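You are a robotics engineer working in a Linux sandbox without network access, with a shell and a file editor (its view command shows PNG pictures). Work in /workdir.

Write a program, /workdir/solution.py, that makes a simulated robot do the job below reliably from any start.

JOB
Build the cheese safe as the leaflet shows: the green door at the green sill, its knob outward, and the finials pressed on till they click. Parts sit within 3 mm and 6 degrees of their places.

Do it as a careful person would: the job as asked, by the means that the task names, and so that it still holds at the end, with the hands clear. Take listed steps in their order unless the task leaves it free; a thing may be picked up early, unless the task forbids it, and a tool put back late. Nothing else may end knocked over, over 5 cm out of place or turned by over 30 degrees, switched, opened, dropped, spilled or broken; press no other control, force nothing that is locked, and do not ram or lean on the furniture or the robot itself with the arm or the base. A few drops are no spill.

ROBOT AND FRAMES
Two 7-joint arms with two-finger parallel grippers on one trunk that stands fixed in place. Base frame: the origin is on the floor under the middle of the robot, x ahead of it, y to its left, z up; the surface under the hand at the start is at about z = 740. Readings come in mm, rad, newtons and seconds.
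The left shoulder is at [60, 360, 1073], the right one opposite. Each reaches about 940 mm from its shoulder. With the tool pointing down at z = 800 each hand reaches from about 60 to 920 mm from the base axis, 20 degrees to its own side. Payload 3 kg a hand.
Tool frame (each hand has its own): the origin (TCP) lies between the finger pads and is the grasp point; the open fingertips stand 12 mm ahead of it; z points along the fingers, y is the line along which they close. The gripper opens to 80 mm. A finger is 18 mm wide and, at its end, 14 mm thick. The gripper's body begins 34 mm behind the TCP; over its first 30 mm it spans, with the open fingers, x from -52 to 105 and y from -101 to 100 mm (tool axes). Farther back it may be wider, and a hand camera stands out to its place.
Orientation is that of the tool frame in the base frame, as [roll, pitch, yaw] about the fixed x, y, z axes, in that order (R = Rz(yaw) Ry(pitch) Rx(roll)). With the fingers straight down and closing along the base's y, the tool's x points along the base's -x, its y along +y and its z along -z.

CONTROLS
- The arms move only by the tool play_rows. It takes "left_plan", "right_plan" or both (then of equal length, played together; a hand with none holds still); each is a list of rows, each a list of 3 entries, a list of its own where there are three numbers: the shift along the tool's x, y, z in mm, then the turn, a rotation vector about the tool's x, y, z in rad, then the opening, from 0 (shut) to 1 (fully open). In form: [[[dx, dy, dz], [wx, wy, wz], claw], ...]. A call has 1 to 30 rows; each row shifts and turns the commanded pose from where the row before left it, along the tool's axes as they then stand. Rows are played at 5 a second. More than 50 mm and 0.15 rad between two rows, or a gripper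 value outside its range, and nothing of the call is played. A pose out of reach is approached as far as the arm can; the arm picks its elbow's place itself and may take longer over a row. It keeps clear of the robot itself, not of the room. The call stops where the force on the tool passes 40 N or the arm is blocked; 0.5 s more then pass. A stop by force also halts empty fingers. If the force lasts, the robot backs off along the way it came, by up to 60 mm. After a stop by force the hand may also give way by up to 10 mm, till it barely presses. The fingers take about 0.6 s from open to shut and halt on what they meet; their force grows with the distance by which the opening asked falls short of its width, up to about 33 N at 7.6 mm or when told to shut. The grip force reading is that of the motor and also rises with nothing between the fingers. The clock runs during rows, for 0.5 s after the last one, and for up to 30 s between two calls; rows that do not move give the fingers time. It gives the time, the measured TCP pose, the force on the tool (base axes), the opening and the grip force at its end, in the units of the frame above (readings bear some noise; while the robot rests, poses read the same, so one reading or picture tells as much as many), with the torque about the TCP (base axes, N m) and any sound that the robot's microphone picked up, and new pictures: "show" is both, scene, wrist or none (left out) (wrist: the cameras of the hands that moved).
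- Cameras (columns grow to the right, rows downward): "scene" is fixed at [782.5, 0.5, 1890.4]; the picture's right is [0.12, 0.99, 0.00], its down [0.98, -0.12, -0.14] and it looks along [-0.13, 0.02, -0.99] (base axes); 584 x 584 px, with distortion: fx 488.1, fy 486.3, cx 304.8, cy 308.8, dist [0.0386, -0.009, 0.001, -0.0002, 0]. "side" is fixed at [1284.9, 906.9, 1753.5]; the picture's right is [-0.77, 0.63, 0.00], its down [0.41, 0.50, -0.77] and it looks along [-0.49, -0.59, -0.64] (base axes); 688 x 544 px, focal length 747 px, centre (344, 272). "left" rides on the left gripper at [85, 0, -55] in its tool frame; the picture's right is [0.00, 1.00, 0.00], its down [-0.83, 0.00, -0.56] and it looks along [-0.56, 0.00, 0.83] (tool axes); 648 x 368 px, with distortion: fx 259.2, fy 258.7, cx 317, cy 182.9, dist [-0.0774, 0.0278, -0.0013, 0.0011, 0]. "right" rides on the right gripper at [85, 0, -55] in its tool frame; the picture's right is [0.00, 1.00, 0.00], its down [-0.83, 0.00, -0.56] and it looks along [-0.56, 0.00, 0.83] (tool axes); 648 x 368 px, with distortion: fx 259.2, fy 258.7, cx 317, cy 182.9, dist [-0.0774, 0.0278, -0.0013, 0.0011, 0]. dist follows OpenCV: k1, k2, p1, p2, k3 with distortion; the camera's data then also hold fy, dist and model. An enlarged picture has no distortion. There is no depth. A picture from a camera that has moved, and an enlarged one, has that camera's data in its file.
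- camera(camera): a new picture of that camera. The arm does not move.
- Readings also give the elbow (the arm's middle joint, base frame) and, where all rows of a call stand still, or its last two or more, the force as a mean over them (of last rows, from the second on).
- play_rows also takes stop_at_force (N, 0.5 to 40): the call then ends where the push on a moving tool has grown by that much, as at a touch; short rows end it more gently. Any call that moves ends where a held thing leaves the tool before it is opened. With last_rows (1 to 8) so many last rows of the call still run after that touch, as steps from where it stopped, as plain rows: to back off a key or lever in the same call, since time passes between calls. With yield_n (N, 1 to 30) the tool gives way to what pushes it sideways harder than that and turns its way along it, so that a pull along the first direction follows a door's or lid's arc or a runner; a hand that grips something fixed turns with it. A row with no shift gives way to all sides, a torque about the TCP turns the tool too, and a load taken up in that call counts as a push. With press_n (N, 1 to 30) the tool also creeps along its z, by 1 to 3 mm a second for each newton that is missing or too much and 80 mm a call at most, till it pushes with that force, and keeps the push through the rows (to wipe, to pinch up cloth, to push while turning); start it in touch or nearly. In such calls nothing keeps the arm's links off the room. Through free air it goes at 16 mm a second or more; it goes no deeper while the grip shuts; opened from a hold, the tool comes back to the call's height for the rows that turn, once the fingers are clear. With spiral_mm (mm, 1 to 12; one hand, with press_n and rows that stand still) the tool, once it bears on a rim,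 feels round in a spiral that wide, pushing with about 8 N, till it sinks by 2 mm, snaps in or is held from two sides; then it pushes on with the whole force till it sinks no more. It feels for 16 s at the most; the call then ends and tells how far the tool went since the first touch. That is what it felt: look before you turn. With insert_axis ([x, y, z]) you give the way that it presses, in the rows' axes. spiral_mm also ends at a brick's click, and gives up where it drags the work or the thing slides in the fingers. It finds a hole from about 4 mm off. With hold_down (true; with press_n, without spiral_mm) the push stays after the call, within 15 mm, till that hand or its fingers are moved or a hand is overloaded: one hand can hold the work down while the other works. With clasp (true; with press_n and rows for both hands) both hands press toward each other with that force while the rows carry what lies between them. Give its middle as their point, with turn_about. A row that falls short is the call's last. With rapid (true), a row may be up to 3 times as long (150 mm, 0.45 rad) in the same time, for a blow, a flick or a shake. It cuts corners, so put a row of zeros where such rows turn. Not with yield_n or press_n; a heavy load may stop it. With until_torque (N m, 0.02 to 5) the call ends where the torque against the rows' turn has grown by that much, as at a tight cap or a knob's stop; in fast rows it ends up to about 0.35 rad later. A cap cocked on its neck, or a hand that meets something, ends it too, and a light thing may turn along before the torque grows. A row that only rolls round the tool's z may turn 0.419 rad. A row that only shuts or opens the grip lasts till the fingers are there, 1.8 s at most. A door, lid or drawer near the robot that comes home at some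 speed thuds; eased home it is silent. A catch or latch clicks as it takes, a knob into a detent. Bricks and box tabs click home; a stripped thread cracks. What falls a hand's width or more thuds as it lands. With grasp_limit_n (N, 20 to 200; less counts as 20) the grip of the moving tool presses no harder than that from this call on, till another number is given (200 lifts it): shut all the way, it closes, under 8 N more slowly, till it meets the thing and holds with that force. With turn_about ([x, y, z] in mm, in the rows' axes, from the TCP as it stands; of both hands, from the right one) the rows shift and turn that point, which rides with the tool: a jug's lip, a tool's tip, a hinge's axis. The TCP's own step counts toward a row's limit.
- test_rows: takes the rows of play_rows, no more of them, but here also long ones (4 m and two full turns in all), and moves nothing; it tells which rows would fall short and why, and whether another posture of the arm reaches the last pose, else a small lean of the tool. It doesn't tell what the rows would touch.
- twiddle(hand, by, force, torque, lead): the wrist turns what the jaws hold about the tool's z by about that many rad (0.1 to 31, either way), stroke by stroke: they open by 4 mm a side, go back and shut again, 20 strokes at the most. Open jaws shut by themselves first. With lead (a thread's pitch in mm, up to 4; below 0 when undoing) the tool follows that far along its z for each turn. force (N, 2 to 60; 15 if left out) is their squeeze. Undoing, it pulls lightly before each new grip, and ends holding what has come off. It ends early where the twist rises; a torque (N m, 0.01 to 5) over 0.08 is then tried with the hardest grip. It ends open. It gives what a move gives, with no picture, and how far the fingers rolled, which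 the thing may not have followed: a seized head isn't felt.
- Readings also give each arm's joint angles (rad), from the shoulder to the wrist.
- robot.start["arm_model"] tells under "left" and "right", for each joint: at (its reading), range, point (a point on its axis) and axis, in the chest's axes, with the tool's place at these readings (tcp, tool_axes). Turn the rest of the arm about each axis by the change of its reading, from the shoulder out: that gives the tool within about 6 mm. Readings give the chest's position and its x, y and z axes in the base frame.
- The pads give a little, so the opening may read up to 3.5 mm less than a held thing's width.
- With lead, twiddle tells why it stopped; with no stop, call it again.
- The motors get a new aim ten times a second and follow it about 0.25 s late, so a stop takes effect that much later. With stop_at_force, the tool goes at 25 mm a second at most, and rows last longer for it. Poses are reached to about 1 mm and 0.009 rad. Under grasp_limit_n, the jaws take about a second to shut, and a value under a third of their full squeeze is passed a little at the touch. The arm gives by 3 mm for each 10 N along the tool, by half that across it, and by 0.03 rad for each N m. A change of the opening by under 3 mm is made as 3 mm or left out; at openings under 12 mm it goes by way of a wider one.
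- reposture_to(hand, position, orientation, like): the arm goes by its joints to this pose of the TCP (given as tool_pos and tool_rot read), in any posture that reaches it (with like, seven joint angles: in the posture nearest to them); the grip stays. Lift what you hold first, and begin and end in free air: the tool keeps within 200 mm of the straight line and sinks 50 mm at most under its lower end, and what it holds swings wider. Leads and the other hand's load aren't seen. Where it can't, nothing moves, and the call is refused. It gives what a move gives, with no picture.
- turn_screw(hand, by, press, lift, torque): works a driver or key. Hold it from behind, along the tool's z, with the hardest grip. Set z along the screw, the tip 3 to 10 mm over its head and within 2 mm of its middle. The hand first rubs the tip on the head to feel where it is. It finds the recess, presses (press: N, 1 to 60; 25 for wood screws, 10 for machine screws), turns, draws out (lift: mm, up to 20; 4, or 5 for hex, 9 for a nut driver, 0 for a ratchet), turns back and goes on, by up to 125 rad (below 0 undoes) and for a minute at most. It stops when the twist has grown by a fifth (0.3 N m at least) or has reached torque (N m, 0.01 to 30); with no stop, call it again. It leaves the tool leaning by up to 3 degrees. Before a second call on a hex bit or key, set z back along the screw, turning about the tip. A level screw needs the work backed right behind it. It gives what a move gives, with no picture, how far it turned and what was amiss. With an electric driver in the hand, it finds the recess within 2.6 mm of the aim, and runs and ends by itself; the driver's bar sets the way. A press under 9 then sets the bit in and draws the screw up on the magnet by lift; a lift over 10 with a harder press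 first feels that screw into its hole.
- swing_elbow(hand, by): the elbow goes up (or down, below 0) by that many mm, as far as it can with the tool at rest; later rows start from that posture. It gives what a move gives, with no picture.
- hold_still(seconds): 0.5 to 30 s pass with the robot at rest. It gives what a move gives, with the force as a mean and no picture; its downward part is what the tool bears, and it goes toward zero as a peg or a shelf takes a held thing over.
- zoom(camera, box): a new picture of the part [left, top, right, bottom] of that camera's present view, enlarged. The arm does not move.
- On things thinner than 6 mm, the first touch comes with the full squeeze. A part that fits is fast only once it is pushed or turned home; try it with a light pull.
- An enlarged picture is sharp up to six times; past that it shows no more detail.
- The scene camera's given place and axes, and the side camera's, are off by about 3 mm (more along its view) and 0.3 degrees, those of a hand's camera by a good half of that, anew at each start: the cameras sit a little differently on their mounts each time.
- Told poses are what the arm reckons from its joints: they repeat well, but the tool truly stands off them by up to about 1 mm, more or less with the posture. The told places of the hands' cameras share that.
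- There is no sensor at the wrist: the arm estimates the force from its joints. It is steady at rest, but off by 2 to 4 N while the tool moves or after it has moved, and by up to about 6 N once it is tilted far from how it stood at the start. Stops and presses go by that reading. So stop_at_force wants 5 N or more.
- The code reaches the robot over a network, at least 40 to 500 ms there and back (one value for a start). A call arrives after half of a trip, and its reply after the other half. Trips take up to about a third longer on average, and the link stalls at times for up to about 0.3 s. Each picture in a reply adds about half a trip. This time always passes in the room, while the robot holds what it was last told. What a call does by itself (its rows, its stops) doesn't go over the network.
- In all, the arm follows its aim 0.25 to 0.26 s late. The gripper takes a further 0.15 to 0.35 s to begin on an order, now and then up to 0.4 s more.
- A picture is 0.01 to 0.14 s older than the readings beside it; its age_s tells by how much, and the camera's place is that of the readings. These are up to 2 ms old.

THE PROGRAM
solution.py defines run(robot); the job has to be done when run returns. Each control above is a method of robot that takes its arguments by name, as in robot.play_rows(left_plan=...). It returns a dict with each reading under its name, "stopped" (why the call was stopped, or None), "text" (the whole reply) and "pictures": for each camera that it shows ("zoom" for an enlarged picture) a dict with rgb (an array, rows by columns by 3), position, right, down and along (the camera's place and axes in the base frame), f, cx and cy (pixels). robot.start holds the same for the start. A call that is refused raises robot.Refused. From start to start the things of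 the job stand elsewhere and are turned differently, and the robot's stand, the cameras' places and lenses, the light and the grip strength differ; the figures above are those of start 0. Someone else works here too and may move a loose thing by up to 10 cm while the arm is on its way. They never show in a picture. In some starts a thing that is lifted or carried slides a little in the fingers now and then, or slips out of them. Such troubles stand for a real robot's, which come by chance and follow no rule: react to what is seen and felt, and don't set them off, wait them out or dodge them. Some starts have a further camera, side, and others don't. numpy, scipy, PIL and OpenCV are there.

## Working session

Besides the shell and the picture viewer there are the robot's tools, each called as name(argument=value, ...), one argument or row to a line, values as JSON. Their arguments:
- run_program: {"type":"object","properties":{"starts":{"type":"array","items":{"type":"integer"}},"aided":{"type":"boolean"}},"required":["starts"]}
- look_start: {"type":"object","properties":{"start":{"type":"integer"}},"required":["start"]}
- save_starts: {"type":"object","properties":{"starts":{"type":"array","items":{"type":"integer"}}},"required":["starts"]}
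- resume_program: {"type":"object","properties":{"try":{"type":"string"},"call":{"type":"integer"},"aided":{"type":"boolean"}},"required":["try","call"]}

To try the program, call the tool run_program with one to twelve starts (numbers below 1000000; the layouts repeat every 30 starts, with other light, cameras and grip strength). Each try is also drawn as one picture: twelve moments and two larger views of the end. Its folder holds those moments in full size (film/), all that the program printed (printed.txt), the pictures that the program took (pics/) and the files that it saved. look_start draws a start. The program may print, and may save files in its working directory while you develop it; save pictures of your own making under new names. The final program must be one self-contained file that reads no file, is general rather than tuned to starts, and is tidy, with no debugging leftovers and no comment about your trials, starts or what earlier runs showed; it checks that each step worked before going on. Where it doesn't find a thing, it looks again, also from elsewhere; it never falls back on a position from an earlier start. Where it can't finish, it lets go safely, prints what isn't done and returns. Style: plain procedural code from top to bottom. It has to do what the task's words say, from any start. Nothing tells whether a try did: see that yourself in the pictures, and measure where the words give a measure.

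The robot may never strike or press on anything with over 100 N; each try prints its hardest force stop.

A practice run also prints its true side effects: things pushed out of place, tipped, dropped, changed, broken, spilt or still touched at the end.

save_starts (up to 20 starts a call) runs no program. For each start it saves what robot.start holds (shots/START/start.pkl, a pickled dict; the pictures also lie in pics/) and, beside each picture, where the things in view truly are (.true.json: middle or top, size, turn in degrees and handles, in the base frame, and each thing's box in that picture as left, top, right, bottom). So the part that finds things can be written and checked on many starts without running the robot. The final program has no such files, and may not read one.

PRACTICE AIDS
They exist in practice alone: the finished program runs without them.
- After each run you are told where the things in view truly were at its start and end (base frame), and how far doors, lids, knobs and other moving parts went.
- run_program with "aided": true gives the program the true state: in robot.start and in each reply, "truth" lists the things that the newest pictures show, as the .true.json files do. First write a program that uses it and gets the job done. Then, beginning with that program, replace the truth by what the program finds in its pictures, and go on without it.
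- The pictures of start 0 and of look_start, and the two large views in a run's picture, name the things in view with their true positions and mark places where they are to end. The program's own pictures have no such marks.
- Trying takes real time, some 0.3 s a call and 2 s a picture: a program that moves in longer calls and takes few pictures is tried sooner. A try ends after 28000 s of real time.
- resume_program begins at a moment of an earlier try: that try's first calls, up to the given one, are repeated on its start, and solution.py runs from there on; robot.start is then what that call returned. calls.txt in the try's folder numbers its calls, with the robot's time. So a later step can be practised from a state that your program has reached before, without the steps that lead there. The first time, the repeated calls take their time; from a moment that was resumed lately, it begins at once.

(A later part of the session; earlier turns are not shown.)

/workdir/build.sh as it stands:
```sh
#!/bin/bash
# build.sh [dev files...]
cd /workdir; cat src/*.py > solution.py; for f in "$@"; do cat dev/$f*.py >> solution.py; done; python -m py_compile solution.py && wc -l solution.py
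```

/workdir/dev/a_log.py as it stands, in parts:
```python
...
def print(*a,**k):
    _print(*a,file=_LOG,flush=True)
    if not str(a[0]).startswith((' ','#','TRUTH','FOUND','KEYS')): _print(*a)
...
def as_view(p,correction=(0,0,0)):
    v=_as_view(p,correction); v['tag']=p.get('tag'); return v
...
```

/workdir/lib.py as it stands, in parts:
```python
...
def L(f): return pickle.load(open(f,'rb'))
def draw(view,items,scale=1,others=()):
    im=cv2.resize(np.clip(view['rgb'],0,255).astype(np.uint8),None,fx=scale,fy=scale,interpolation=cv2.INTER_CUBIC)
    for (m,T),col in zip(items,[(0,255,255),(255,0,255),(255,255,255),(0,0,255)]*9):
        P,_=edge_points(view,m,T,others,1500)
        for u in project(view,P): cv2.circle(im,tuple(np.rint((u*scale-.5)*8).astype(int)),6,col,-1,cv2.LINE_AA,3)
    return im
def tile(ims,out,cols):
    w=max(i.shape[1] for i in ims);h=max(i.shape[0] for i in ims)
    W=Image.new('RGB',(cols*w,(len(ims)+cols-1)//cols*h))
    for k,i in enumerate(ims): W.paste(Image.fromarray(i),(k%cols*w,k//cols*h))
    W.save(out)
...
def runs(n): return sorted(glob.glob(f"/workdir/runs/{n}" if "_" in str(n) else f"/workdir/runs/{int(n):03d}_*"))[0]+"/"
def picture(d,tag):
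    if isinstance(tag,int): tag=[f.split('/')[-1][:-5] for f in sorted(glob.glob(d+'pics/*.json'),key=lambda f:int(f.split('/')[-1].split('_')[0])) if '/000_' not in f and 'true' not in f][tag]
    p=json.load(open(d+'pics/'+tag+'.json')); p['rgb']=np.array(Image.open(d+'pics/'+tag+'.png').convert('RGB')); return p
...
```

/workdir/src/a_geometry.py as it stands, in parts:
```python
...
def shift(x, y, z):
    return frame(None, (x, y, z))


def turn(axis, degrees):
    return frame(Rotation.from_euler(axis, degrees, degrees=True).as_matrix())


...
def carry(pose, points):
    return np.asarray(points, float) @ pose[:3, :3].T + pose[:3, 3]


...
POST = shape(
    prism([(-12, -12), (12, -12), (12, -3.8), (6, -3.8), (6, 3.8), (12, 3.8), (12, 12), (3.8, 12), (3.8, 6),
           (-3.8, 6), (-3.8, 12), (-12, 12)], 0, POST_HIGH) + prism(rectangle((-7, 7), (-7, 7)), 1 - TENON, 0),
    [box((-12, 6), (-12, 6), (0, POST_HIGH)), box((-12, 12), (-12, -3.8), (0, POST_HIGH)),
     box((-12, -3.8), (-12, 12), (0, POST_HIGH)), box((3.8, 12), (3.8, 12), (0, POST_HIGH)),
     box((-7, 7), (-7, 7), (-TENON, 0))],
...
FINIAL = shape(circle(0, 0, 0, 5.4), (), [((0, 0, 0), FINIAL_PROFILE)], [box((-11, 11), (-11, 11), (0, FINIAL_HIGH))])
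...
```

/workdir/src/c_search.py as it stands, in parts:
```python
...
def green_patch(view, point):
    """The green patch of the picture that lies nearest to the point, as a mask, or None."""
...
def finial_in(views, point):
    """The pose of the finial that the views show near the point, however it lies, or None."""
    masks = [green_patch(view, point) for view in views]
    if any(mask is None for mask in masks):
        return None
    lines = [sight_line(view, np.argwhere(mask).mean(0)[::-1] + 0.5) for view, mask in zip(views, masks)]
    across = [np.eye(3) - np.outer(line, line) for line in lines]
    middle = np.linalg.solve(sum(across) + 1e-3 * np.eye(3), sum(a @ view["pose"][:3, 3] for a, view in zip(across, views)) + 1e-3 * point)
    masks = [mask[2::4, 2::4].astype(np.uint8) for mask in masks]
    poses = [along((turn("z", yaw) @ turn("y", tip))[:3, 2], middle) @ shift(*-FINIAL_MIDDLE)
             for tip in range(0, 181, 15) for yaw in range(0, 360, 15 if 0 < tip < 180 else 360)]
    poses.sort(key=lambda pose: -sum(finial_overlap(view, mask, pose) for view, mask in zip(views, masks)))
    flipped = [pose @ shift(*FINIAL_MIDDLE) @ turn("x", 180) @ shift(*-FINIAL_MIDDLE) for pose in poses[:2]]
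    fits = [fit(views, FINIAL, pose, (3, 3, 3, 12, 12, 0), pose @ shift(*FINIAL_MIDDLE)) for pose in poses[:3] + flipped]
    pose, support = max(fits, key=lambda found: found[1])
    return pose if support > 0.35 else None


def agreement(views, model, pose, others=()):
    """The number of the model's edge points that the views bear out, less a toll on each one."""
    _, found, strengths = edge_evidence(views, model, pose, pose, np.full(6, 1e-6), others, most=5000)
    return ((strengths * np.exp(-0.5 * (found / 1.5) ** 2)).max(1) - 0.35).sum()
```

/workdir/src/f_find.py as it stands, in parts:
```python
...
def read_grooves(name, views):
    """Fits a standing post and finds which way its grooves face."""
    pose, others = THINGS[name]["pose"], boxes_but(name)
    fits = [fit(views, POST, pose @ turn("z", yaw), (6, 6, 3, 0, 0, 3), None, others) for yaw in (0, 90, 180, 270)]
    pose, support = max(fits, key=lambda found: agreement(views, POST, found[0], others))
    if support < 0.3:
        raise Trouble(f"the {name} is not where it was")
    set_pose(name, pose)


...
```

```bash
cd /workdir; cat src/g_job.py; cat dev/a_log.py dev/c_diag.py dev/d_stop.py
```

```text
# ---------------------------------------------------------------- the job

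def spins(step):
    return np.array([turn("z", a) for a in range(0, 360, step)])


def grips_of(height, yaws, tilts, turns, offset=0):
    """Grips at a height on a thing's axis, offset toward the camera; tilt 0 is along that axis, and above 0 the camera dips."""
    return [(min((tilt / 25) ** 2, 4), shift(0, 0, height) @ turn("z", yaw) @ DOWN @ shift(offset, 0, 0) @ turn("y", -tilt), turns)
            for yaw in yaws for tilt in tilts]


GRIPS = {"post": grips_of(135, (0, 90, 180, 270), (0, 15, -15, -30), spins(360)),
         "panel": grips_of(129, (90,), (0, 10, 20, -15, -30), spins(180), 22),
         "door": grips_of(129, (90, 270), (0, 10, 20, -15, -30), spins(360), 24),
         "roof": grips_of(30, (0,), (0, 15, -15, -30), spins(90)),
         "finial": grips_of(17, (0,), (0, 20, -20, -40), spins(30)) + [(2, shift(0, 0, 23) @ DOWN, spins(15))]}
SIDE_GRIPS = grips_of(16, (0,), (-60, -70, -80, -90), spins(180), -5.5) + grips_of(16, (0,), (60, 70, 80, 90), spins(180), 5.5)
STEEP_GRIPS = grips_of(16, (0,), (-105, -120, -135), spins(180), -5.5) + grips_of(16, (0,), (105, 120, 135), spins(180), 5.5)
END_GRIPS = [(0, shift(0, 0, 16) @ turn("y", -90) @ turn("z", yaw) @ shift(0, 0, 5) @ DOWN @ turn("y", tilt), spins(360))
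             for yaw in (90, 270) for tilt in (0, 20, -20)]
THICK = {"post": 24, "panel": 6, "door": 6, "roof": 26, "finial": 24}
ROOF_TOP = POST_HIGH + ROOF_THICK
SEATS = {"post": [shift(x, y, 0) @ turn("z", 90 * k) for k, (x, y) in enumerate(CORNERS)],
         "panel": [turn("z", yaw) @ shift(PITCH, 0, 0) for yaw in (90, 180, 270)],
         "door": [shift(PITCH, 0, 0)],
         "roof": [shift(0, 0, POST_HIGH)],
         "finial": [shift(x, y, ROOF_TOP) for x, y in CORNERS]}
LEDGES = [turn("z", yaw) @ shift(82, y, ROOF_TOP) for yaw in (0, 90, 180, 270) for y in (-25, 0, 25)]
# How high over its seat a part may first touch, and from how high it is measured against the safe.
ENTRY = {"post": TENON, "panel": PIN_TOP, "door": PIN_TOP, "roof": PIN_TOP - POST_HIGH, "finial": PIN_TOP - ROOF_TOP}
HOVER = {"post": 60, "panel": PIN_TOP + 12, "door": PIN_TOP + 12, "roof": 45, "finial": 30}
# How far a part may sit off in the fingers (tool axes, mm and degrees).
PLAY = {"post": (2.5, 1.5, 4, 1, 3, 1), "panel": (3, 1.5, 3, 1, 3, 1), "door": (3, 1.5, 3, 1, 3, 1),
        "roof": (3, 2, 3, 2, 3, 4), "finial": (3, 2, 3, 2, 6, 2)}
PROBES = [(0, 0), (0, 0), (1.5, 0), (-1.5, 0), (0, 1.5), (0, -1.5), (3, 0), (-3, 0)]


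def free_seats(kind):
    taken = [THINGS[name].get("seat") for name in named(kind)]
    return [k for k in range(len(SEATS[kind])) if k not in taken]


def move_held(name, pose, step=FAST):
    """Moves the hand so that the thing it holds comes to the pose."""
    hand = THINGS[name]["on"]
    move(hand, pose @ inverse(THINGS[name]["pose"]) @ tool(hand), step=step)


def approach(name, plans):
    """Goes over the thing for the first plan that the arm can follow, and gives that plan."""
    for plan in islice(plans, 10):
        hand = plan["hand"]
        park(other_hand(hand))
        STATE["opening"][hand] = plan["opening"]
        travel(hand, aloft(hand, plan["pick"]), plan["posture"])
        if reaches(hand, plan["path"]):
            return plan
    raise Trouble(f"there is no way to move the {name}")


def take(name, plan):
    """Picks a thing up as planned, after a last look at it, and carries it over its goal."""
    hand, thing = plan["hand"], THINGS[name]
    on_thing = inverse(thing["pose"]) @ plan["pick"]
    hover = at_height(plan["pick"], room_of(name)[:, 2].max() + 32)
    move(hand, at_height(hover, max(hover[2, 3], CLEAR)), hover, step=30)
    lying = lean(thing["pose"]) > 8
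    refit(name, [look(hand, room_of(name, 10))], (6, 6, 3, 0, 0, 0 if thing["kind"] == "finial" and not lying else 4),
          frame(None, room_of(name).mean(0)))
    if thing["kind"] == "finial":
        rest_finial(name)
    pick = thing["pose"] @ on_thing
    move(hand, at_height(pick, hover[2, 3] - 10), step=SLOW)
    if feel_to(hand, pick, 10) > 3:
        raise Trouble(f"the fingers met something over the {name}")
    set_jaws(hand, 0)
    if abs(reading(hand, "width") - plan["thick"] + 1) > 3.5:
        raise Trouble(f"the fingers did not close on the {name}")
    thing.update(on=hand, pose=tool(hand) @ inverse(on_thing))
    move(hand, raised(STATE["aim"][hand], 25), step=6)
    rise(hand, plan["high"])
    move(hand, *plan["across"])


def measure(name, seat, height):
    """Hovers over the seat and measures the held part and the safe in the same picture."""
    hand, kind = THINGS[name]["on"], THINGS[name]["kind"]
    goal = THINGS["floor"]["pose"] @ seat
    target = carry(goal, corners_of([box((-60, 60), (-60, 60), (0, ENTRY[kind]))]))
    views = [look(hand, target)] if kind == "finial" else []
    move_held(name, raised(goal, height), 25)
    views.append(look(hand, np.vstack([room_of(name, 8), target])))
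    refit(name, views[-1:], PLAY[kind], tool(hand))
    if kind != "roof":
        refit_safe(views)


def lower(name, goal, entry):
    """Lowers the held thing from over the goal till it touches; gives how far over the goal it stopped."""
    thing, hand = THINGS[name], THINGS[name]["on"]
    over = raised(goal, entry + 4)
    move_held(name, over, 12)
    miss = (over[:3, 3] - thing["pose"][:3, 3]) * [1, 1, 0]
    if np.abs(miss).max() > 0.6:
        move(hand, shift(*miss) @ STATE["aim"][hand])
    feel_to(hand, raised(STATE["aim"][hand], -entry - 10), 8)
    return thing["pose"][2, 3] - goal[2, 3]


def let_go(name, opening, on):
    hand = THINGS[name]["on"]
    THINGS[name]["on"] = on
    set_jaws(hand, opening)
    move(hand, raised(STATE["aim"][hand], 40), step=SLOW)


def press(hand, clicks, forces):
    """Pushes down from a light touch, harder and harder, till there is one more click."""
    touch = STATE["aim"][hand]
    for force in forces:
        if STATE["clicks"] == clicks:
            play(hand, [raised(touch, -force * 0.3)], step=1.5)
    play(hand, [touch], step=GENTLE)
    return STATE["clicks"] > clicks


def press_head(name, hand):
    """Presses a finial that sits on its pin home with the shut fingertips."""
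    head = carry(THINGS[name]["pose"], [0, 0, FINIAL_HIGH + 12])
    poses = np.array([shift(*head) @ turn("z", yaw) @ DOWN @ turn("y", tilt) for tilt in (0, 15, -15, 30) for yaw in range(0, 360, 30)])
    costs = pose_costs(hand, poses, 0, obstacles_but(name)) + np.repeat([0, 1, 1, 3], 12)
    pose, clicks = poses[costs.argmin()], STATE["clicks"]
    STATE["opening"][hand] = 0
    travel(hand, aloft(hand, pose))
    move(hand, raised(pose, 40), raised(pose, 15), step=25)
    feel_to(hand, raised(pose, -4), 6, GENTLE)
    clicked = press(hand, clicks, (22, 30, 38, 48))
    move(hand, raised(STATE["aim"][hand], 30), step=SLOW)
    return clicked


def set_in(name, plan):
    """Feels the held part into its seat."""
    hand, thing, clicks = plan["hand"], THINGS[name], STATE["clicks"]
    kind = thing["kind"]
    seat = inverse(THINGS["floor"]["pose"]) @ plan["place"] @ inverse(plan["grip"])
    for attempt, probe in enumerate(PROBES):
        if attempt < 2 or attempt % 2 == 0:
            measure(name, seat, HOVER[kind] + 7 * (attempt % 3))
        goal = THINGS["floor"]["pose"] @ seat
        side = unit(tool(hand)[:3, 1] * [1, 1, 0])
        if lower(name, shift(*(probe[0] * np.cross(side, UP) + probe[1] * side)) @ goal, ENTRY[kind]) < 6:
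            break
        move(hand, raised(STATE["aim"][hand], goal[2, 3] + ENTRY[kind] + 6 - thing["pose"][2, 3]), step=SLOW)
    else:
        raise Trouble(f"the {name} would not go in")
    clicked = kind != "finial" or press(hand, clicks, (20, 28, 35))
    let_go(name, plan["opening"], "floor")
    thing.update(pose=goal, seat=plan["label"])
    if not clicked and not press_head(name, hand):
        raise Trouble(f"the {name} did not click")


def set_down(name, plan):
    """Sets the held thing down on the planned spot."""
    goal = plan["place"] @ inverse(plan["grip"])
    move_held(name, raised(goal, 30), 25)
    refit(name, [look(plan["hand"], room_of(name, 10))], PLAY[THINGS[name]["kind"]], tool(plan["hand"]))
    lower(name, goal, 4)
    let_go(name, plan["opening"], None)


def upright(name):
    return lean(THINGS[name]["pose"]) < 8


def plans_to_seats(name, seat_costs):
    kind = THINGS[name]["kind"]
    goals = [(cost, THINGS["floor"]["pose"] @ SEATS[kind][k], k) for k, cost in seat_costs.items() if upright(name)]
    return carry_plans(name, GRIPS[kind], goals, THICK[kind], 20)


def plans_to_ledge(name):
    """Ways to stand a finial on the edge of the safe's roof."""
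    goals = [(0, THINGS["floor"]["pose"] @ ledge, None) for ledge in LEDGES]
    return carry_plans(name, GRIPS["finial"] if upright(name) else SIDE_GRIPS, goals, THICK["finial"], 14)


def barred_later(name, pose):
    """Whether a finial at this pose could not be taken once the safe is roofed."""
    now = {other: thing["pose"] for other, thing in THINGS.items()}
    for kind, seats in SEATS.items():
        for other, seat in zip([other for other in named(kind) if other != name], seats):
            THINGS[other]["pose"] = THINGS["floor"]["pose"] @ seat
    THINGS[name]["pose"] = pose
    barred = next(plans_to_ledge(name), {"cost": np.inf})["cost"] > 8
    for other, pose in now.items():
        THINGS[other]["pose"] = pose
    return barred


def plans_aside(name):
    """Ways to put a finial down in the open, on or beside the roof board, with its head up or toward the robot."""
    board = THINGS["board"]["pose"]
    side = np.sign(carry(inverse(board), THINGS["floor"]["pose"][:3, 3])[1])
    spots = [carry(board, (x, -side * 180, 0)) for x in (10, 90)] + [carry(board, (118, -side * y, BOARD_THICK)) for y in (0, 70)]
    rests = [np.eye(4)] if upright(name) else [shift(0, 0, 12) @ turn("z", yaw) @ turn("y", 90) @ shift(*-FINIAL_MIDDLE) for yaw in range(0, 360, 45)]
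    poses = np.array([shift(*spot) @ rest for spot in spots for rest in rests])
    room = gaps(poses, FINIAL["bulk"], boxes_but(name, "board"))
    goals = [(0, pose, None) for gap, pose in zip(room, poses) if gap > 20 and not barred_later(name, pose)]
    yield from carry_plans(name, GRIPS["finial"] if upright(name) else SIDE_GRIPS + STEEP_GRIPS, goals, THICK["finial"], 12)
    yield from carry_plans(name, END_GRIPS, goals, FINIAL_HIGH, 12)


def carry_out(name, plans):
    plan = approach(name, plans)
    take(name, plan)
    if plan["label"] is None:
        set_down(name, plan)
    else:
        set_in(name, plan)


def loose(kind):
    return [name for name in named(kind) if name not in built()]


def next_pair(kind):
    """Shares out the free seats so that all are within reach; gives the hardest part and what each seat costs it."""
    names, seats = loose(kind), free_seats(kind)
    costs = np.array([[next(plans_to_seats(name, {k: 0}), {"cost": 50})["cost"] for k in seats] for name in names])
    row, column = max(zip(*linear_sum_assignment(costs)), key=lambda pair: costs[pair] % 50)
    return names[row], {k: 0 if k == seats[column] else 10 for k in seats}


def place_next(kind):
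    name, seat_costs = next_pair(kind)
    if kind == "roof":
        refit_safe(look_round(room_of("floor") + [0, 0, 100], 2, [next(plans_to_seats(name, seat_costs), {"hand": "left"})["hand"]]))
    carry_out(name, plans_to_seats(name, seat_costs))


def place_finials():
    for name in loose("finial"):
        inspect_finial(name)
    while loose("finial"):
        ways = [lambda name: plans_to_seats(name, dict.fromkeys(free_seats("finial"), 0)), plans_to_ledge, plans_aside]
        way, name = next(((way, name) for way in ways for name in loose("finial") if next(way(name), None)), (None, None))
        if way is None:
            raise Trouble("there is no way to take the next finial")
        carry_out(name, way(name))
        if name not in built():
            inspect_finial(name)


def clear_strays():
    """Moves aside each finial that lies too close to the floor, as far as the fingers can get at it yet."""
    for name in loose("finial"):
        if np.abs(carry(inverse(THINGS["floor"]["pose"]) @ THINGS[name]["pose"], FINIAL_MIDDLE)[:2]).max() < 230:
            inspect_finial(name)
            plans = list(islice(plans_aside(name), 10)) if barred_later(name, THINGS[name]["pose"]) else []
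            if plans:
                carry_out(name, plans)


def draw_floor_near():
    """Slides the floor to the middle between rack and roof board, near enough for both arms."""
    floor, rack = THINGS["floor"]["pose"], THINGS["rack"]["pose"]
    middle = (rack[:3, 3] + THINGS["roof"]["pose"][:3, 3]) / 2
    if floor[0, 3] < max(rack[0, 3] - 35, 600) + 30:
        return False
    home = shift(max(rack[0, 3] - 35, 600), middle[1], floor[2, 3]) @ turn("z", heading(rack) + np.round((heading(floor) - heading(rack)) / 90) * 90)
    grips = np.array([shift(0, 0, 12) @ turn("z", yaw) @ DOWN for yaw in (0, 90, 180, 270)])
    costs = np.array([pose_costs(hand, raised(floor, 8) @ grips, OPEN, obstacles_but("floor")) + pose_costs(hand, raised(home, 8) @ grips, OPEN, obstacles_but("floor"))
                      for hand in HANDS])
    which, best = np.unravel_index(costs.argmin(), costs.shape)
    hand, grip = HANDS[which], grips[best]
    park(other_hand(hand))
    STATE["opening"][hand] = OPEN
    travel(hand, at_height(home @ grip, HIGH))
    move(hand, raised(floor @ grip, 190))
    refit_safe([look(hand, room_of("floor", 20))], (8, 8, 3, 0, 0, 3))
    floor = THINGS["floor"]["pose"]
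    move(hand, raised(floor @ grip, 15), step=30)
    feel_to(hand, raised(floor @ grip, -6), 6, GENTLE)
    play(hand, [], rests=5, press_n=15)
    before = tool(hand)
    play(hand, [home @ inverse(floor) @ STATE["aim"][hand]], step=5, press_n=15)
    moved = tool(hand) @ inverse(before) @ floor
    set_pose("floor", shift(*moved[:2, 3], floor[2, 3]) @ turn("z", heading(moved)))
    play(hand, [raised(STATE["aim"][hand], 25)], step=SLOW)
    move(hand, raised(STATE["aim"][hand], 170))
    refit_safe([look(hand, room_of("floor", 20))], (16, 16, 3, 0, 0, 6))
    return True


def run(robot):
    begin(robot)
    for hand in HANDS:
        calibrate(hand)
    find_everything()
    for _ in range(4):
        draw_floor_near()
    clear_strays()
    views = look_round(np.vstack([room_of(name) for name in named("post")]), 2)
    for name in named("post"):
        read_grooves(name, views)
    for kind in ("post", "panel", "door", "roof"):
        while loose(kind):
            place_next(kind)
    place_finials()
    for hand in HANDS:
        park(hand)


# ================================================================ DEV
import pickle, time as _time
_print=print
_LOG=open('log.txt','w')
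def print(*a,**k):
    _print(*a,file=_LOG,flush=True)
    if not str(a[0]).startswith((' ','#','TRUTH','FOUND','KEYS')): _print(*a)
DEV={'seen':set(),'n':0,'pic':0,'fits':[],'t0':_time.time()}
def _show(T): return f"{np.round(T[:3,3],1).tolist()} y{heading(T):.1f} l{lean(T):.1f}"
class _Robot:
    def __init__(s,r): s.r=r; s.start=r.start; s.Refused=r.Refused
    def __getattr__(s,n):
        f=getattr(s.r,n)
        def g(**k):
            DEV['n']+=1
            try: r=f(**k)
            except s.r.Refused as e:
                print(f"    #{DEV['n']} {n} REFUSED {str(e)[:200]}"); raise
            if n=='test_rows':
                if not DEV.get('tr') or 'short' in r['text']: print('    test_rows',{k:v for k,v in r.items() if k!='text'} if not DEV.get('tr') else '',r['text'][:500])
                DEV['tr']=1; return r
            DEV.setdefault('calls',[]).append((n,k,{a:b for a,b in r.items() if a not in('pictures','truth')}))
            for c,p in (r.get('pictures') or {}).items(): p['tag']=DEV['pic']; DEV['pic']+=1
            if 'truth' in r and r['truth']:
                DEV['truth']=r['truth']
                new=[x for x in r['truth'] if 'centre' in x and (x['name'],str(x['centre']),x.get('tilt')) not in DEV['seen']]
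                DEV['seen']|={(x['name'],str(x['centre']),x.get('tilt')) for x in new}
                if not r.get('pictures'): new=[x for x in new if min(np.linalg.norm(np.array(x['centre'])-r[h+'_tool_pos']) for h in HANDS)>110]
                if new: print(f"      true#{DEV['n']}",'; '.join(f"{x['name'].split()[-1]} {[int(v) for v in x['centre']]} {x.get('yaw'):.0f}"+(f" t{x['tilt']:.0f}" if x.get('tilt') else '') for x in new))
            ex=[l for l in r['text'].split('\n') if l and not l.startswith(('left_','right_','chest','time','left joints','right joints','truth','stops so far'))]
            if 'heard' in r['text'] and not DEV.get('hk'): DEV['hk']=1; print('KEYS',{k:v for k,v in r.items() if k not in('text','pictures','truth') and not k.startswith(('left','right','chest'))})
            if n in('play_rows','reposture_to','hold_still') and (r['stopped'] or ex):
                h='left' if 'left_plan' in k or k.get('hand')=='left' else 'right'
                print(f"    #{DEV['n']} {h[0]} {r[h+'_tool_pos']} F{r[h+'_force']} w{r[h+'_width']} {({a:b for a,b in k.items() if 'plan' not in a and a!='insert_axis'} if n=='play_rows' else n)} | "+' / '.join(ex).replace('the force on the tool changed by as much as was asked','TOUCH').replace("; the commanded pose now lies on the row's line, as far along as the tool got",'')[:260])
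            return r
        return g
_as_view=as_view
def as_view(p,correction=(0,0,0)):
    v=_as_view(p,correction); v['tag']=p.get('tag'); return v
_fit=fit
def fit(views,model,pose,spread,axes=None,others=()):
    P,s=_fit(views,model,pose,spread,axes,others)
    if not DEV.get('quiet'):
        A=pose if axes is None else axes; D=inverse(A)@P@inverse(pose)@A
        kind=next((k for k,m in SHAPES.items() if m is model),'comb')
        print(f"    fit{len(DEV['fits'])} {kind} {[v.get('tag') for v in views]} s{s:.2f} d{np.round(D[:3,3],1).tolist()} r{np.round(rotvec(D[:3,:3])/DEG,1).tolist()} -> {_show(P)}")
        DEV['fits'].append(dict(views=[{k:x for k,x in v.items() if k!='rgb'} for v in views],model=kind if kind!='comb' else model,pose=pose,spread=spread,axes=axes,others=others,result=P))
    return P,s
_approach=approach
def approach(name,plans):
    p=_approach(name,plans)
    print(f"#{DEV['n']} t{STATE['reading']['time']:.0f} plan {name}:", f"{p['hand']} c{p['cost']:.1f} to {p['label']} tilt {lean(p['pick']@DOWN):.0f}/{lean(p['place']@DOWN):.0f} yaw {heading(p['pick']@DOWN):.0f}/{heading(p['place']@DOWN):.0f} q{p['posture'].round(1).tolist()} w{p['thick']}")
    return p
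_run=run
def run(robot):
    for c,p in robot.start['pictures'].items(): p['tag']=f'000_{c}'
    DEV['truth']=robot.start.get('truth'); DEV['seen']={(x['name'],str(x.get('centre')),x.get('tilt')) for x in DEV['truth'] or []}
    try: _run(_Robot(robot))
    finally:
        pickle.dump(DEV['fits'],open('fits.pkl','wb')); pickle.dump(DEV['calls'],open('calls.pkl','wb')); print('calls',DEV['n'],'sim',STATE['reading']['time'],'real',round(_time.time()-DEV['t0']),'corr',{h:np.round(c,1).tolist() for h,c in STATE['correction'].items()})
def _truth_dump(tag):
    t=[]
    for c in STATE['camera']:
        if c not in HANDS: STATE['robot'].camera(camera=c); t+=DEV['truth'] or []
    t={(x['name'],str(x.get('centre'))):x for x in t}.values()
    print('TRUTH',tag,'; '.join(f"{x['name'].split()[-1]} {[int(v) for v in x['centre']]} {x.get('yaw'):.0f}"+(f" t{x['tilt']}" if x.get('tilt') else '') for x in t if 'centre' in x and x['name'].split()[-1] in('floor','post','panel','door','roof','finial','board','leaflet')))
_fe=find_everything
def find_everything():
    DEV['quiet']=True; _fe(); DEV['quiet']=False
    print('FOUND','; '.join(f"{n} {_show(t['pose'])}" for n,t in THINGS.items() if t['on']!='rack'))
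_find=find
def find(kind,views,near=None):
    P=_find(kind,views,near)
    m=SEARCHES[kind]
    print('    find',kind,None if P is None else (round(_fit(views,m[0],P,(1,1,1,0,0,.5))[1],2), round(colour_at(views,carry(P,m[3]),m[4]),2) if m[3] else ''))
    return P
_rg=read_grooves
def read_grooves(name,views):
    DEV['quiet']=True; _rg(name,views); DEV['quiet']=False
    P=THINGS[name]['pose']; print('    grooves',name,_show(P),[round(agreement(views,POST,P@turn('z',a),boxes_but(name))) for a in (0,90,180,270)])
_fi=finial_in
def finial_in(views,point):
    DEV['quiet']=True; P=_fi(views,point); DEV['quiet']=False
    print('    finial_in',[v['tag'] for v in views],np.round(point).tolist(),None if P is None else (np.round(carry(P,[0,0,16.5]),1).tolist(),np.round(P[:3,2],2).tolist(),round(_fit(views,FINIAL,P,(1,1,1,1,1,0))[1],2)))
    return P
_run2=_run
def _run(robot):
    try: _run2(robot)
    except Trouble as e:
        print('TROUBLE',e); pickle.dump((THINGS,STATE['arm']),open('things.pkl','wb')); _truth_dump('at trouble')
        for h in HANDS: look(h)
```

```bash
cd /workdir; sed -i "s/{x.get('yaw'):.0f}/{x.get('yaw') or 0:.0f}/" dev/a_log.py dev/c_diag.py; grep -c "or 0" dev/a_log.py dev/c_diag.py; cat runs/015_start5/log.txt | cut -c1-400; cat v1.py; ls runs/015_start5/pics
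```

```text
dev/a_log.py:1
dev/c_diag.py:1
    fit0 comb [0] s0.78 d[-2.6, -0.4, 1.0] r[0.0, 0.0, -0.0] -> [451.8, 281.8, 1060.1] y179.9 l180.0
    fit1 comb [1] s0.78 d[1.1, -0.3, 2.4] r[0.0, -0.0, 0.0] -> [513.1, -132.4, 1074.6] y180.0 l180.0
      true#8 pan [370, -860, 905] 90
      true#10 board [570, -245, 754] 90
    find floor (0.46, np.float64(1.0))
    find roof (0.41, np.float64(0.94))
    find rack (0.41, np.float64(0.67))
    find board (0.47, '')
    find leaflet (0.43, np.float64(0.59))
FOUND floor [622.9, 27.2, 764.6] y-2.0 l0.0; roof [544.9, 288.9, 761.6] y1.5 l0.0; rack [571.2, -244.2, 739.2] y0.0 l0.0; board [575.0, 289.2, 739.2] y1.3 l0.0; leaflet [300.9, 367.0, 738.6] y2.2 l0.0; finial 1 [687.0, 372.0, 748.0] y0.0 l0.0; finial 2 [696.0, 201.0, 748.0] y0.0 l0.0; finial 3 [693.0, 264.0, 748.0] y0.0 l0.0; finial 4 [693.0, 324.0, 748.0] y0.0 l0.0
    finial_in [8, 9] [696.0, 201.0, 763.0] None
TROUBLE the finial 2 is not where it was
TRUTH at trouble floor [623, 27, 752] 88; post [675, -145, 844] 90; post [605, -145, 844] 180; post [535, -145, 844] 90; post [465, -145, 844] 0; door [681, -285, 821] 90; panel [605, -285, 821] 90; panel [535, -285, 821] 90; panel [465, -285, 821] 90; roof [544, 289, 789] 91; finial [694, 201, 768] 91; finial [693, 261, 768] 91; finial [692, 321, 768] 91; finial [689, 366, 764] -81 t90; board [57
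calls 24 sim 41.0 real 56 corr {'left': [0.4, -1.6, -2.3], 'right': [0.3, 2.3, -1.4]}
from lib import *
import sys
d=glob.glob(f'/workdir/runs/{sys.argv[1]}')[0]+'/'
ims=[picture(d,int(k))['rgb'] for k in sys.argv[2:]]
tile(ims,'pics/a.png',2)
000_left.json
000_left.png
000_right.json
000_right.png
000_scene.json
000_scene.png
000_side.json
000_side.png
001_zoom.json
001_zoom.png
002_zoom.json
002_zoom.png
007_left.json
007_left.png
009_left.json
009_left.png
013_right.json
013_right.png
016_right.json
016_right.png
018_scene.json
018_scene.png
019_side.json
019_side.png
022_zoom.json
022_zoom.png
024_zoom.json
024_zoom.png
025_scene.json
025_scene.png
026_side.json
026_side.png
027_left.json
027_left.png
028_right.json
028_right.png
```

```bash
cd /workdir; cat lib.py; python v1.py 015_start5 8 9
```

```text
import glob,pickle,json,time
for _f in sorted(glob.glob('/workdir/src/*.py')): exec(compile(open(_f).read(),_f,'exec'))
from PIL import Image
def L(f): return pickle.load(open(f,'rb'))
def draw(view,items,scale=1,others=()):
    im=cv2.resize(np.clip(view['rgb'],0,255).astype(np.uint8),None,fx=scale,fy=scale,interpolation=cv2.INTER_CUBIC)
    for (m,T),col in zip(items,[(0,255,255),(255,0,255),(255,255,255),(0,0,255)]*9):
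        P,_=edge_points(view,m,T,others,1500)
        for u in project(view,P): cv2.circle(im,tuple(np.rint((u*scale-.5)*8).astype(int)),6,col,-1,cv2.LINE_AA,3)
    return im
def tile(ims,out,cols):
    w=max(i.shape[1] for i in ims);h=max(i.shape[0] for i in ims)
    W=Image.new('RGB',(cols*w,(len(ims)+cols-1)//cols*h))
    for k,i in enumerate(ims): W.paste(Image.fromarray(i),(k%cols*w,k//cols*h))
    W.save(out)
def show(T): return f"{np.round(T[:3,3],2).tolist()} yaw {heading(T):.2f} lean {lean(T):.2f}"
def runs(n): return sorted(glob.glob(f"/workdir/runs/{n}" if "_" in str(n) else f"/workdir/runs/{int(n):03d}_*"))[0]+"/"
def picture(d,tag):
    if isinstance(tag,int): tag=[f.split('/')[-1][:-5] for f in sorted(glob.glob(d+'pics/*.json'),key=lambda f:int(f.split('/')[-1].split('_')[0])) if '/000_' not in f and 'true' not in f][tag]
    p=json.load(open(d+'pics/'+tag+'.json')); p['rgb']=np.array(Image.open(d+'pics/'+tag+'.png').convert('RGB')); return p
def loadfit(n,k):
    d=runs(n); f=dict(L(d+'fits.pkl')[k])
    f['views']=[dict(v,rgb=as_view(picture(d,v['tag']))['rgb']) for v in f['views']]
    if isinstance(f['model'],str): f['model']=SHAPES[f['model']]
    return f
```

View /workdir/pics/a.png

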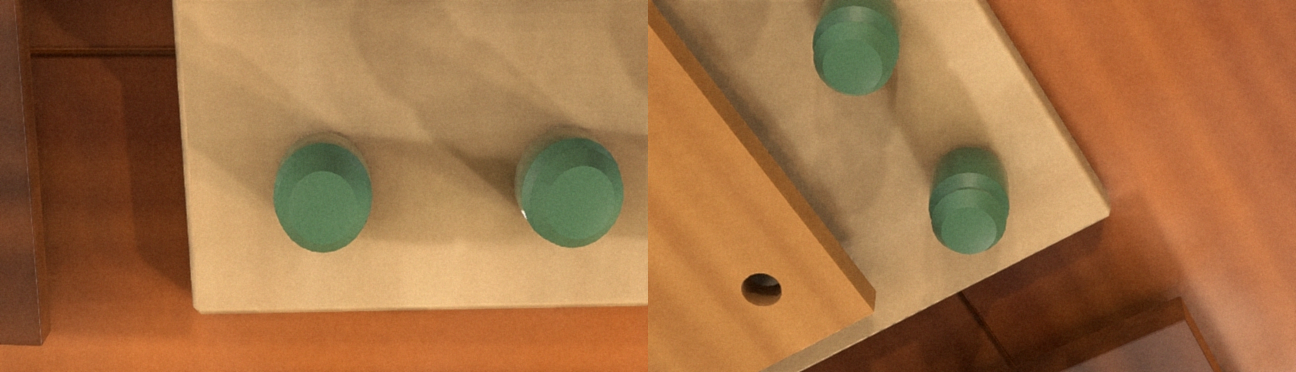

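```bash
cd /workdir; cat > t14.py <<'E'
from lib import *
d=runs('015_start5')
views=[as_view(picture(d,k),(0.4,-1.6,-2.3)) for k in (8,9)]
point=np.array([696,201,763.])
masks=[green_patch(v,point) for v in views]
print([m is None or m.sum() for m in masks])
_fit=fit
def fit(*a,**k):
    P,s=_fit(*a,**k); print(np.round(carry(a[2],[0,0,16.5]),1),a[2][:3,2].round(2),'->',np.round(carry(P,[0,0,16.5]),1),P[:3,2].round(2),round(s,2)); return P,s
print(finial_in(views,point))
P,s=fit(views,FINIAL,shift(694,201,752),(3,3,3,0,0,0))
tile([np.where(m[...,None],draw(v,[(FINIAL,P)]),draw(v,[(FINIAL,P)])//2) for v,m in zip(views,masks)],'pics/a.png',2)
E
python t14.py
```

```text
[np.int64(8267), np.int64(6046)]
None
[694.  201.  768.5] [0. 0. 1.] -> [695.8 201.3 768.5] [-0.  0.  1.] 0.43
```

View /workdir/pics/a.png

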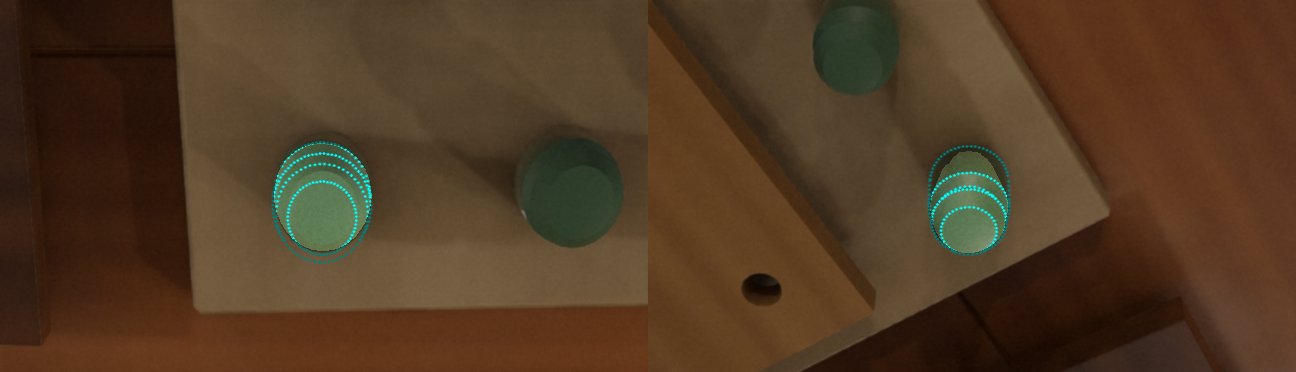

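```bash
cd /workdir; cat > t14.py <<'E'
from lib import *
import lib
d=runs('015_start5')
C=L(d+'calls.pkl')
for n,k,r in C[-12:]: print(n,{a:b for a,b in k.items() if 'plan' not in a and a!='like'}, r.get('left_tool_pos'), r.get('right_tool_pos'))
for corr in [(0.4,-1.6,-2.3),(0.3,2.3,-1.4),(0,0,0)]:
    print('corr',corr)
    views=[as_view(picture(d,k),corr) for k in (8,9)]
    point=np.array([696,201,763.])
    _fit=fit
    def f2(*a,**k):
        P,s=_fit(*a,**k); print(np.round(carry(a[2],[0,0,16.5]),1),a[2][:3,2].round(2),'->',np.round(carry(P,[0,0,16.5]),1),P[:3,2].round(2),round(s,2)); return P,s
    lib.fit=f2
    finial_in(views,point)
    f2(views,FINIAL,shift(694,201,752),(3,3,3,0,0,0))
E
python t14.py
```

```text
camera {'camera': 'right'} None None
reposture_to {'hand': 'right', 'position': [350.0, -650.0, 1150.0], 'orientation': [3.141592653589793, 2.220446049250313e-16, 3.141592653589793]} [350.2, 650.0, 1149.8] [349.8, -650.4, 1150.5]
camera {'camera': 'scene'} None None
camera {'camera': 'side'} None None
reposture_to {'hand': 'left', 'position': [716.0, 201.0, 1070.0], 'orientation': [3.141592653589793, 2.220446049250313e-16, 3.141592653589793]} [716.5, 200.6, 1070.0] [350.2, -650.3, 1150.2]
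zoom {'camera': 'left', 'box': [264, 35, 372, 102]} None None
reposture_to {'hand': 'left', 'position': [756.0, 304.92304845413264, 1070.0], 'orientation': [3.141592653589793, 0.0, 1.0471975511965972]} [756.0, 304.9, 1069.7] [350.2, -650.3, 1150.2]
zoom {'camera': 'left', 'box': [263, 126, 371, 195]} None None
camera {'camera': 'scene'} None None
camera {'camera': 'side'} None None
camera {'camera': 'left'} None None
camera {'camera': 'right'} None None
corr (0.4, -1.6, -2.3)
[694.4 201.  767.3] [-0.26  0.    0.97] -> [694.3 201.5 767.8] [-0.09  0.03  1.  ] 0.3
[694.4 201.1 767.3] [-0.25  0.07  0.97] -> [694.3 201.4 767.8] [-0.08  0.03  1.  ] 0.3
[694.4 201.2 767.3] [-0.22  0.13  0.97] -> [694.3 201.4 767.9] [-0.09  0.03  1.  ] 0.3
[695.1 201.  764.4] [ 0.26 -0.   -0.97] -> [695.5 201.7 762.4] [ 0.2   0.04 -0.98] 0.28
[695.1 200.9 764.4] [ 0.25 -0.07 -0.97] -> [695.5 201.7 762.4] [ 0.2   0.03 -0.98] 0.28
[694.  201.  768.5] [0. 0. 1.] -> [695.8 201.3 768.5] [-0.  0.  1.] 0.43
corr (0.3, 2.3, -1.4)
[696.2 201.9 777.7] [0.07 0.25 0.97] -> [695.9 201.2 777.1] [0.02 0.02 1.  ] 0.4
[695.7 201.5 777.7] [-0.26  0.    0.97] -> [696.8 201.2 775.5] [-0.21 -0.03  0.98] 0.33
[695.7 201.6 777.7] [-0.25  0.07  0.97] -> [696.3 201.3 776.7] [-0.06  0.01  1.  ] 0.42
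[696.  201.2 774.8] [-0.07 -0.25 -0.97] -> [696.5 201.6 775.1] [-0.12 -0.26 -0.96] 0.23
[696.5 201.5 774.8] [ 0.26 -0.   -0.97] -> [697.1 202.2 773.5] [ 0.2   0.02 -0.98] 0.26
[694.  201.  768.5] [0. 0. 1.] -> [697.4 201.4 769.5] [ 0. -0.  1.] 0.39
corr (0, 0, 0)
[695.6 201.6 772.3] [0.07 0.25 0.97] -> [695.6 201.1 771.5] [-0.02  0.02  1.  ] 0.49
[695.1 201.2 772.3] [-0.26  0.    0.97] -> [695.7 201.1 771.3] [-0.03  0.01  1.  ] 0.49
[695.2 201.3 772.3] [-0.25  0.07  0.97] -> [695.7 201.  771.3] [-0.04  0.01  1.  ] 0.48
[695.4 200.9 769.4] [-0.07 -0.25 -0.97] -> [696.  201.1 769.1] [-0.1  -0.26 -0.96] 0.23
[695.9 201.2 769.4] [ 0.26 -0.   -0.97] -> [696.7 202.4 769. ] [ 0.23  0.05 -0.97] 0.28
[694.  201.  768.5] [0. 0. 1.] -> [695.4 201.1 771.5] [-0. -0.  1.] 0.52
```

```bash
cd /workdir; python - <<'E'
import re
p='src/c_search.py'; s=open(p).read()
s=s.replace('''    masks = [mask[2::4, 2::4].astype(np.uint8) for mask in masks]
''','''    views = [dict(view, pose=shift(*(a @ (middle - view["pose"][:3, 3]))) @ view["pose"]) for a, view in zip(across, views)]
    masks = [mask[2::4, 2::4].astype(np.uint8) for mask in masks]
''')
s=s.replace('''however it lies, or None."""''','''however it lies, or None.
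    The cameras are shifted so that their lines of sight to it meet."""''')
s=s.replace("return pose if support > 0.35 else None","return pose if support > 0.3 else None")
open(p,'w').write(s)
p='src/f_find.py'; s=open(p).read()
s=s.replace('''    fits = [fit(views, POST, pose @ turn("z", yaw), (6, 6, 3, 0, 0, 3), None, others) for yaw in (0, 90, 180, 270)]
    pose, support = max(fits, key=lambda found: agreement(views, POST, found[0], others))
''','''    fits = [[fit([view], POST, pose @ turn("z", yaw), (6, 6, 1, 0, 0, 3), None, others) for view in views] for yaw in (0, 90, 180, 270)]
    best = max(fits, key=lambda found: sum(agreement([view], POST, f[0], others) for view, f in zip(views, found)))
    pose, support = max(best, key=lambda f: f[1])
''')
open(p,'w').write(s)
E
python t14.py | tail -21; ./build.sh a c d
```

```text
corr (0.4, -1.6, -2.3)
[694.4 201.  767.3] [-0.26  0.    0.97] -> [694.8 200.9 766.5] [-0.02  0.    1.  ] 0.53
[694.4 201.1 767.3] [-0.25  0.07  0.97] -> [694.6 200.9 766.4] [-0.  0.  1.] 0.58
[694.4 200.9 767.3] [-0.25 -0.07  0.97] -> [694.8 200.9 766.4] [-0.01  0.    1.  ] 0.54
[695.1 201.  764.4] [ 0.26 -0.   -0.97] -> [695.1 201.1 767. ] [ 0.21 -0.02 -0.98] 0.28
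[695.1 200.9 764.4] [ 0.25 -0.07 -0.97] -> [695.  201.2 767.1] [ 0.21 -0.02 -0.98] 0.28
[694.  201.  768.5] [0. 0. 1.] -> [695.8 201.3 768.5] [-0.  0.  1.] 0.43
corr (0.3, 2.3, -1.4)
[696.2 201.9 777.7] [0.07 0.25 0.97] -> [695.7 201.2 776.2] [0.02 0.04 1.  ] 0.39
[696.1 201.9 777.7] [0.   0.26 0.97] -> [696.3 201.3 776.3] [-0.05  0.05  1.  ] 0.39
[696.3 201.9 777.7] [0.13 0.22 0.97] -> [695.9 201.5 776.8] [0.04 0.05 1.  ] 0.35
[696.  201.2 774.8] [-0.07 -0.25 -0.97] -> [696.9 201.6 773.5] [-0.08 -0.21 -0.97] 0.24
[696.1 201.2 774.8] [-0.   -0.26 -0.97] -> [696.9 201.6 773.5] [-0.07 -0.21 -0.98] 0.24
[694.  201.  768.5] [0. 0. 1.] -> [697.4 201.4 769.5] [ 0. -0.  1.] 0.39
corr (0, 0, 0)
[695.2 201.3 772.3] [-0.25  0.07  0.97] -> [695.8 201.1 771.4] [-0.08  0.02  1.  ] 0.43
[695.7 201.6 772.3] [0.13 0.22 0.97] -> [695.3 201.1 771.6] [0.01 0.01 1.  ] 0.49
[695.6 201.6 772.3] [0.07 0.25 0.97] -> [695.5 201.2 771.3] [-0.01  0.    1.  ] 0.48
[695.9 201.1 769.4] [ 0.25 -0.07 -0.97] -> [695.8 201.3 769.3] [ 0.18 -0.03 -0.98] 0.26
[695.3 200.9 769.4] [-0.13 -0.22 -0.97] -> [696.5 201.3 766.8] [ 0.01 -0.11 -0.99] 0.25
[694.  201.  768.5] [0. 0. 1.] -> [695.4 201.1 771.5] [-0. -0.  1.] 0.52
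1541 solution.py
```

run_program(
  starts=[5],
  aided=true,
)

```text
start 5: the program ran to its end; ended at 243 s after 131 calls; force stops 0; side effects: cs panel3 is still touched; picture: runs/016_start5/film.png
truly, at the start (base frame, mm): cheese safe floor middle [623.0, 27.0, 752.0], turned 88.0 degrees; grooved post middle [675.0, -145.0, 844.0], turned 90.0 degrees; grooved post middle [605.0, -145.0, 844.0], turned 180.0 degrees; grooved post middle [535.0, -145.0, 844.0], turned 90.0 degrees; grooved post middle [465.0, -145.0, 844.0], turned 0.0 degrees; gauze door middle [681.0, -285.0, 821.0], turned 90.0 degrees; gauze panel middle [605.0, -285.0, 821.0], turned 90.0 degrees; gauze panel middle [535.0, -285.0, 821.0], turned 90.0 degrees; gauze panel middle [465.0, -285.0, 821.0], turned 90.0 degrees; cheese safe roof middle [544.0, 289.0, 789.0], turned 91.0 degrees; wooden finial middle [694.0, 201.0, 768.0], turned 91.0 degrees; wooden finial middle [693.0, 261.0, 768.0], turned 91.0 degrees; wooden finial middle [692.0, 321.0, 768.0], turned 91.0 degrees; wooden finial middle [689.0, 366.0, 764.0], turned -81.0 degrees; leaflet middle [302.0, 367.0, 873.0], turned 92.0 degrees; roof board middle [574.0, 289.0, 751.0], turned 91.0 degrees
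truly, at the end (base frame, mm): cheese safe floor middle [623.0, 27.0, 752.0], turned 88.0 degrees; grooved post middle [700.0, -55.0, 842.0], turned 88.0 degrees; grooved post middle [545.0, 110.0, 842.0], turned -92.0 degrees; grooved post middle [540.0, -50.0, 842.0], turned -2.0 degrees; grooved post middle [705.0, 105.0, 842.0], turned 179.0 degrees; gauze door middle [681.0, -285.0, 821.0], turned 90.0 degrees; gauze panel middle [605.0, -285.0, 821.0], turned 90.0 degrees; gauze panel middle [535.0, -285.0, 821.0], turned 90.0 degrees; gauze panel middle [620.0, 126.0, 1015.0], turned -45.0 degrees; cheese safe roof middle [544.0, 289.0, 789.0], turned 91.0 degrees; wooden finial middle [694.0, 201.0, 768.0], turned 91.0 degrees; wooden finial middle [693.0, 261.0, 768.0], turned 91.0 degrees; wooden finial middle [692.0, 321.0, 768.0], turned 91.0 degrees; wooden finial middle [689.0, 366.0, 764.0], turned -81.0 degrees; copper jam pan middle [370.0, -860.0, 905.0], turned 90.0 degrees; roof board middle [574.0, 289.0, 751.0], turned 91.0 degrees
TROUBLE the left hand did not get where it should: it fell short
calls 131 sim 242.3 real 309 corr {'left': [0.4, -1.6, -2.3], 'right': [0.3, 2.3, -1.4]}
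```

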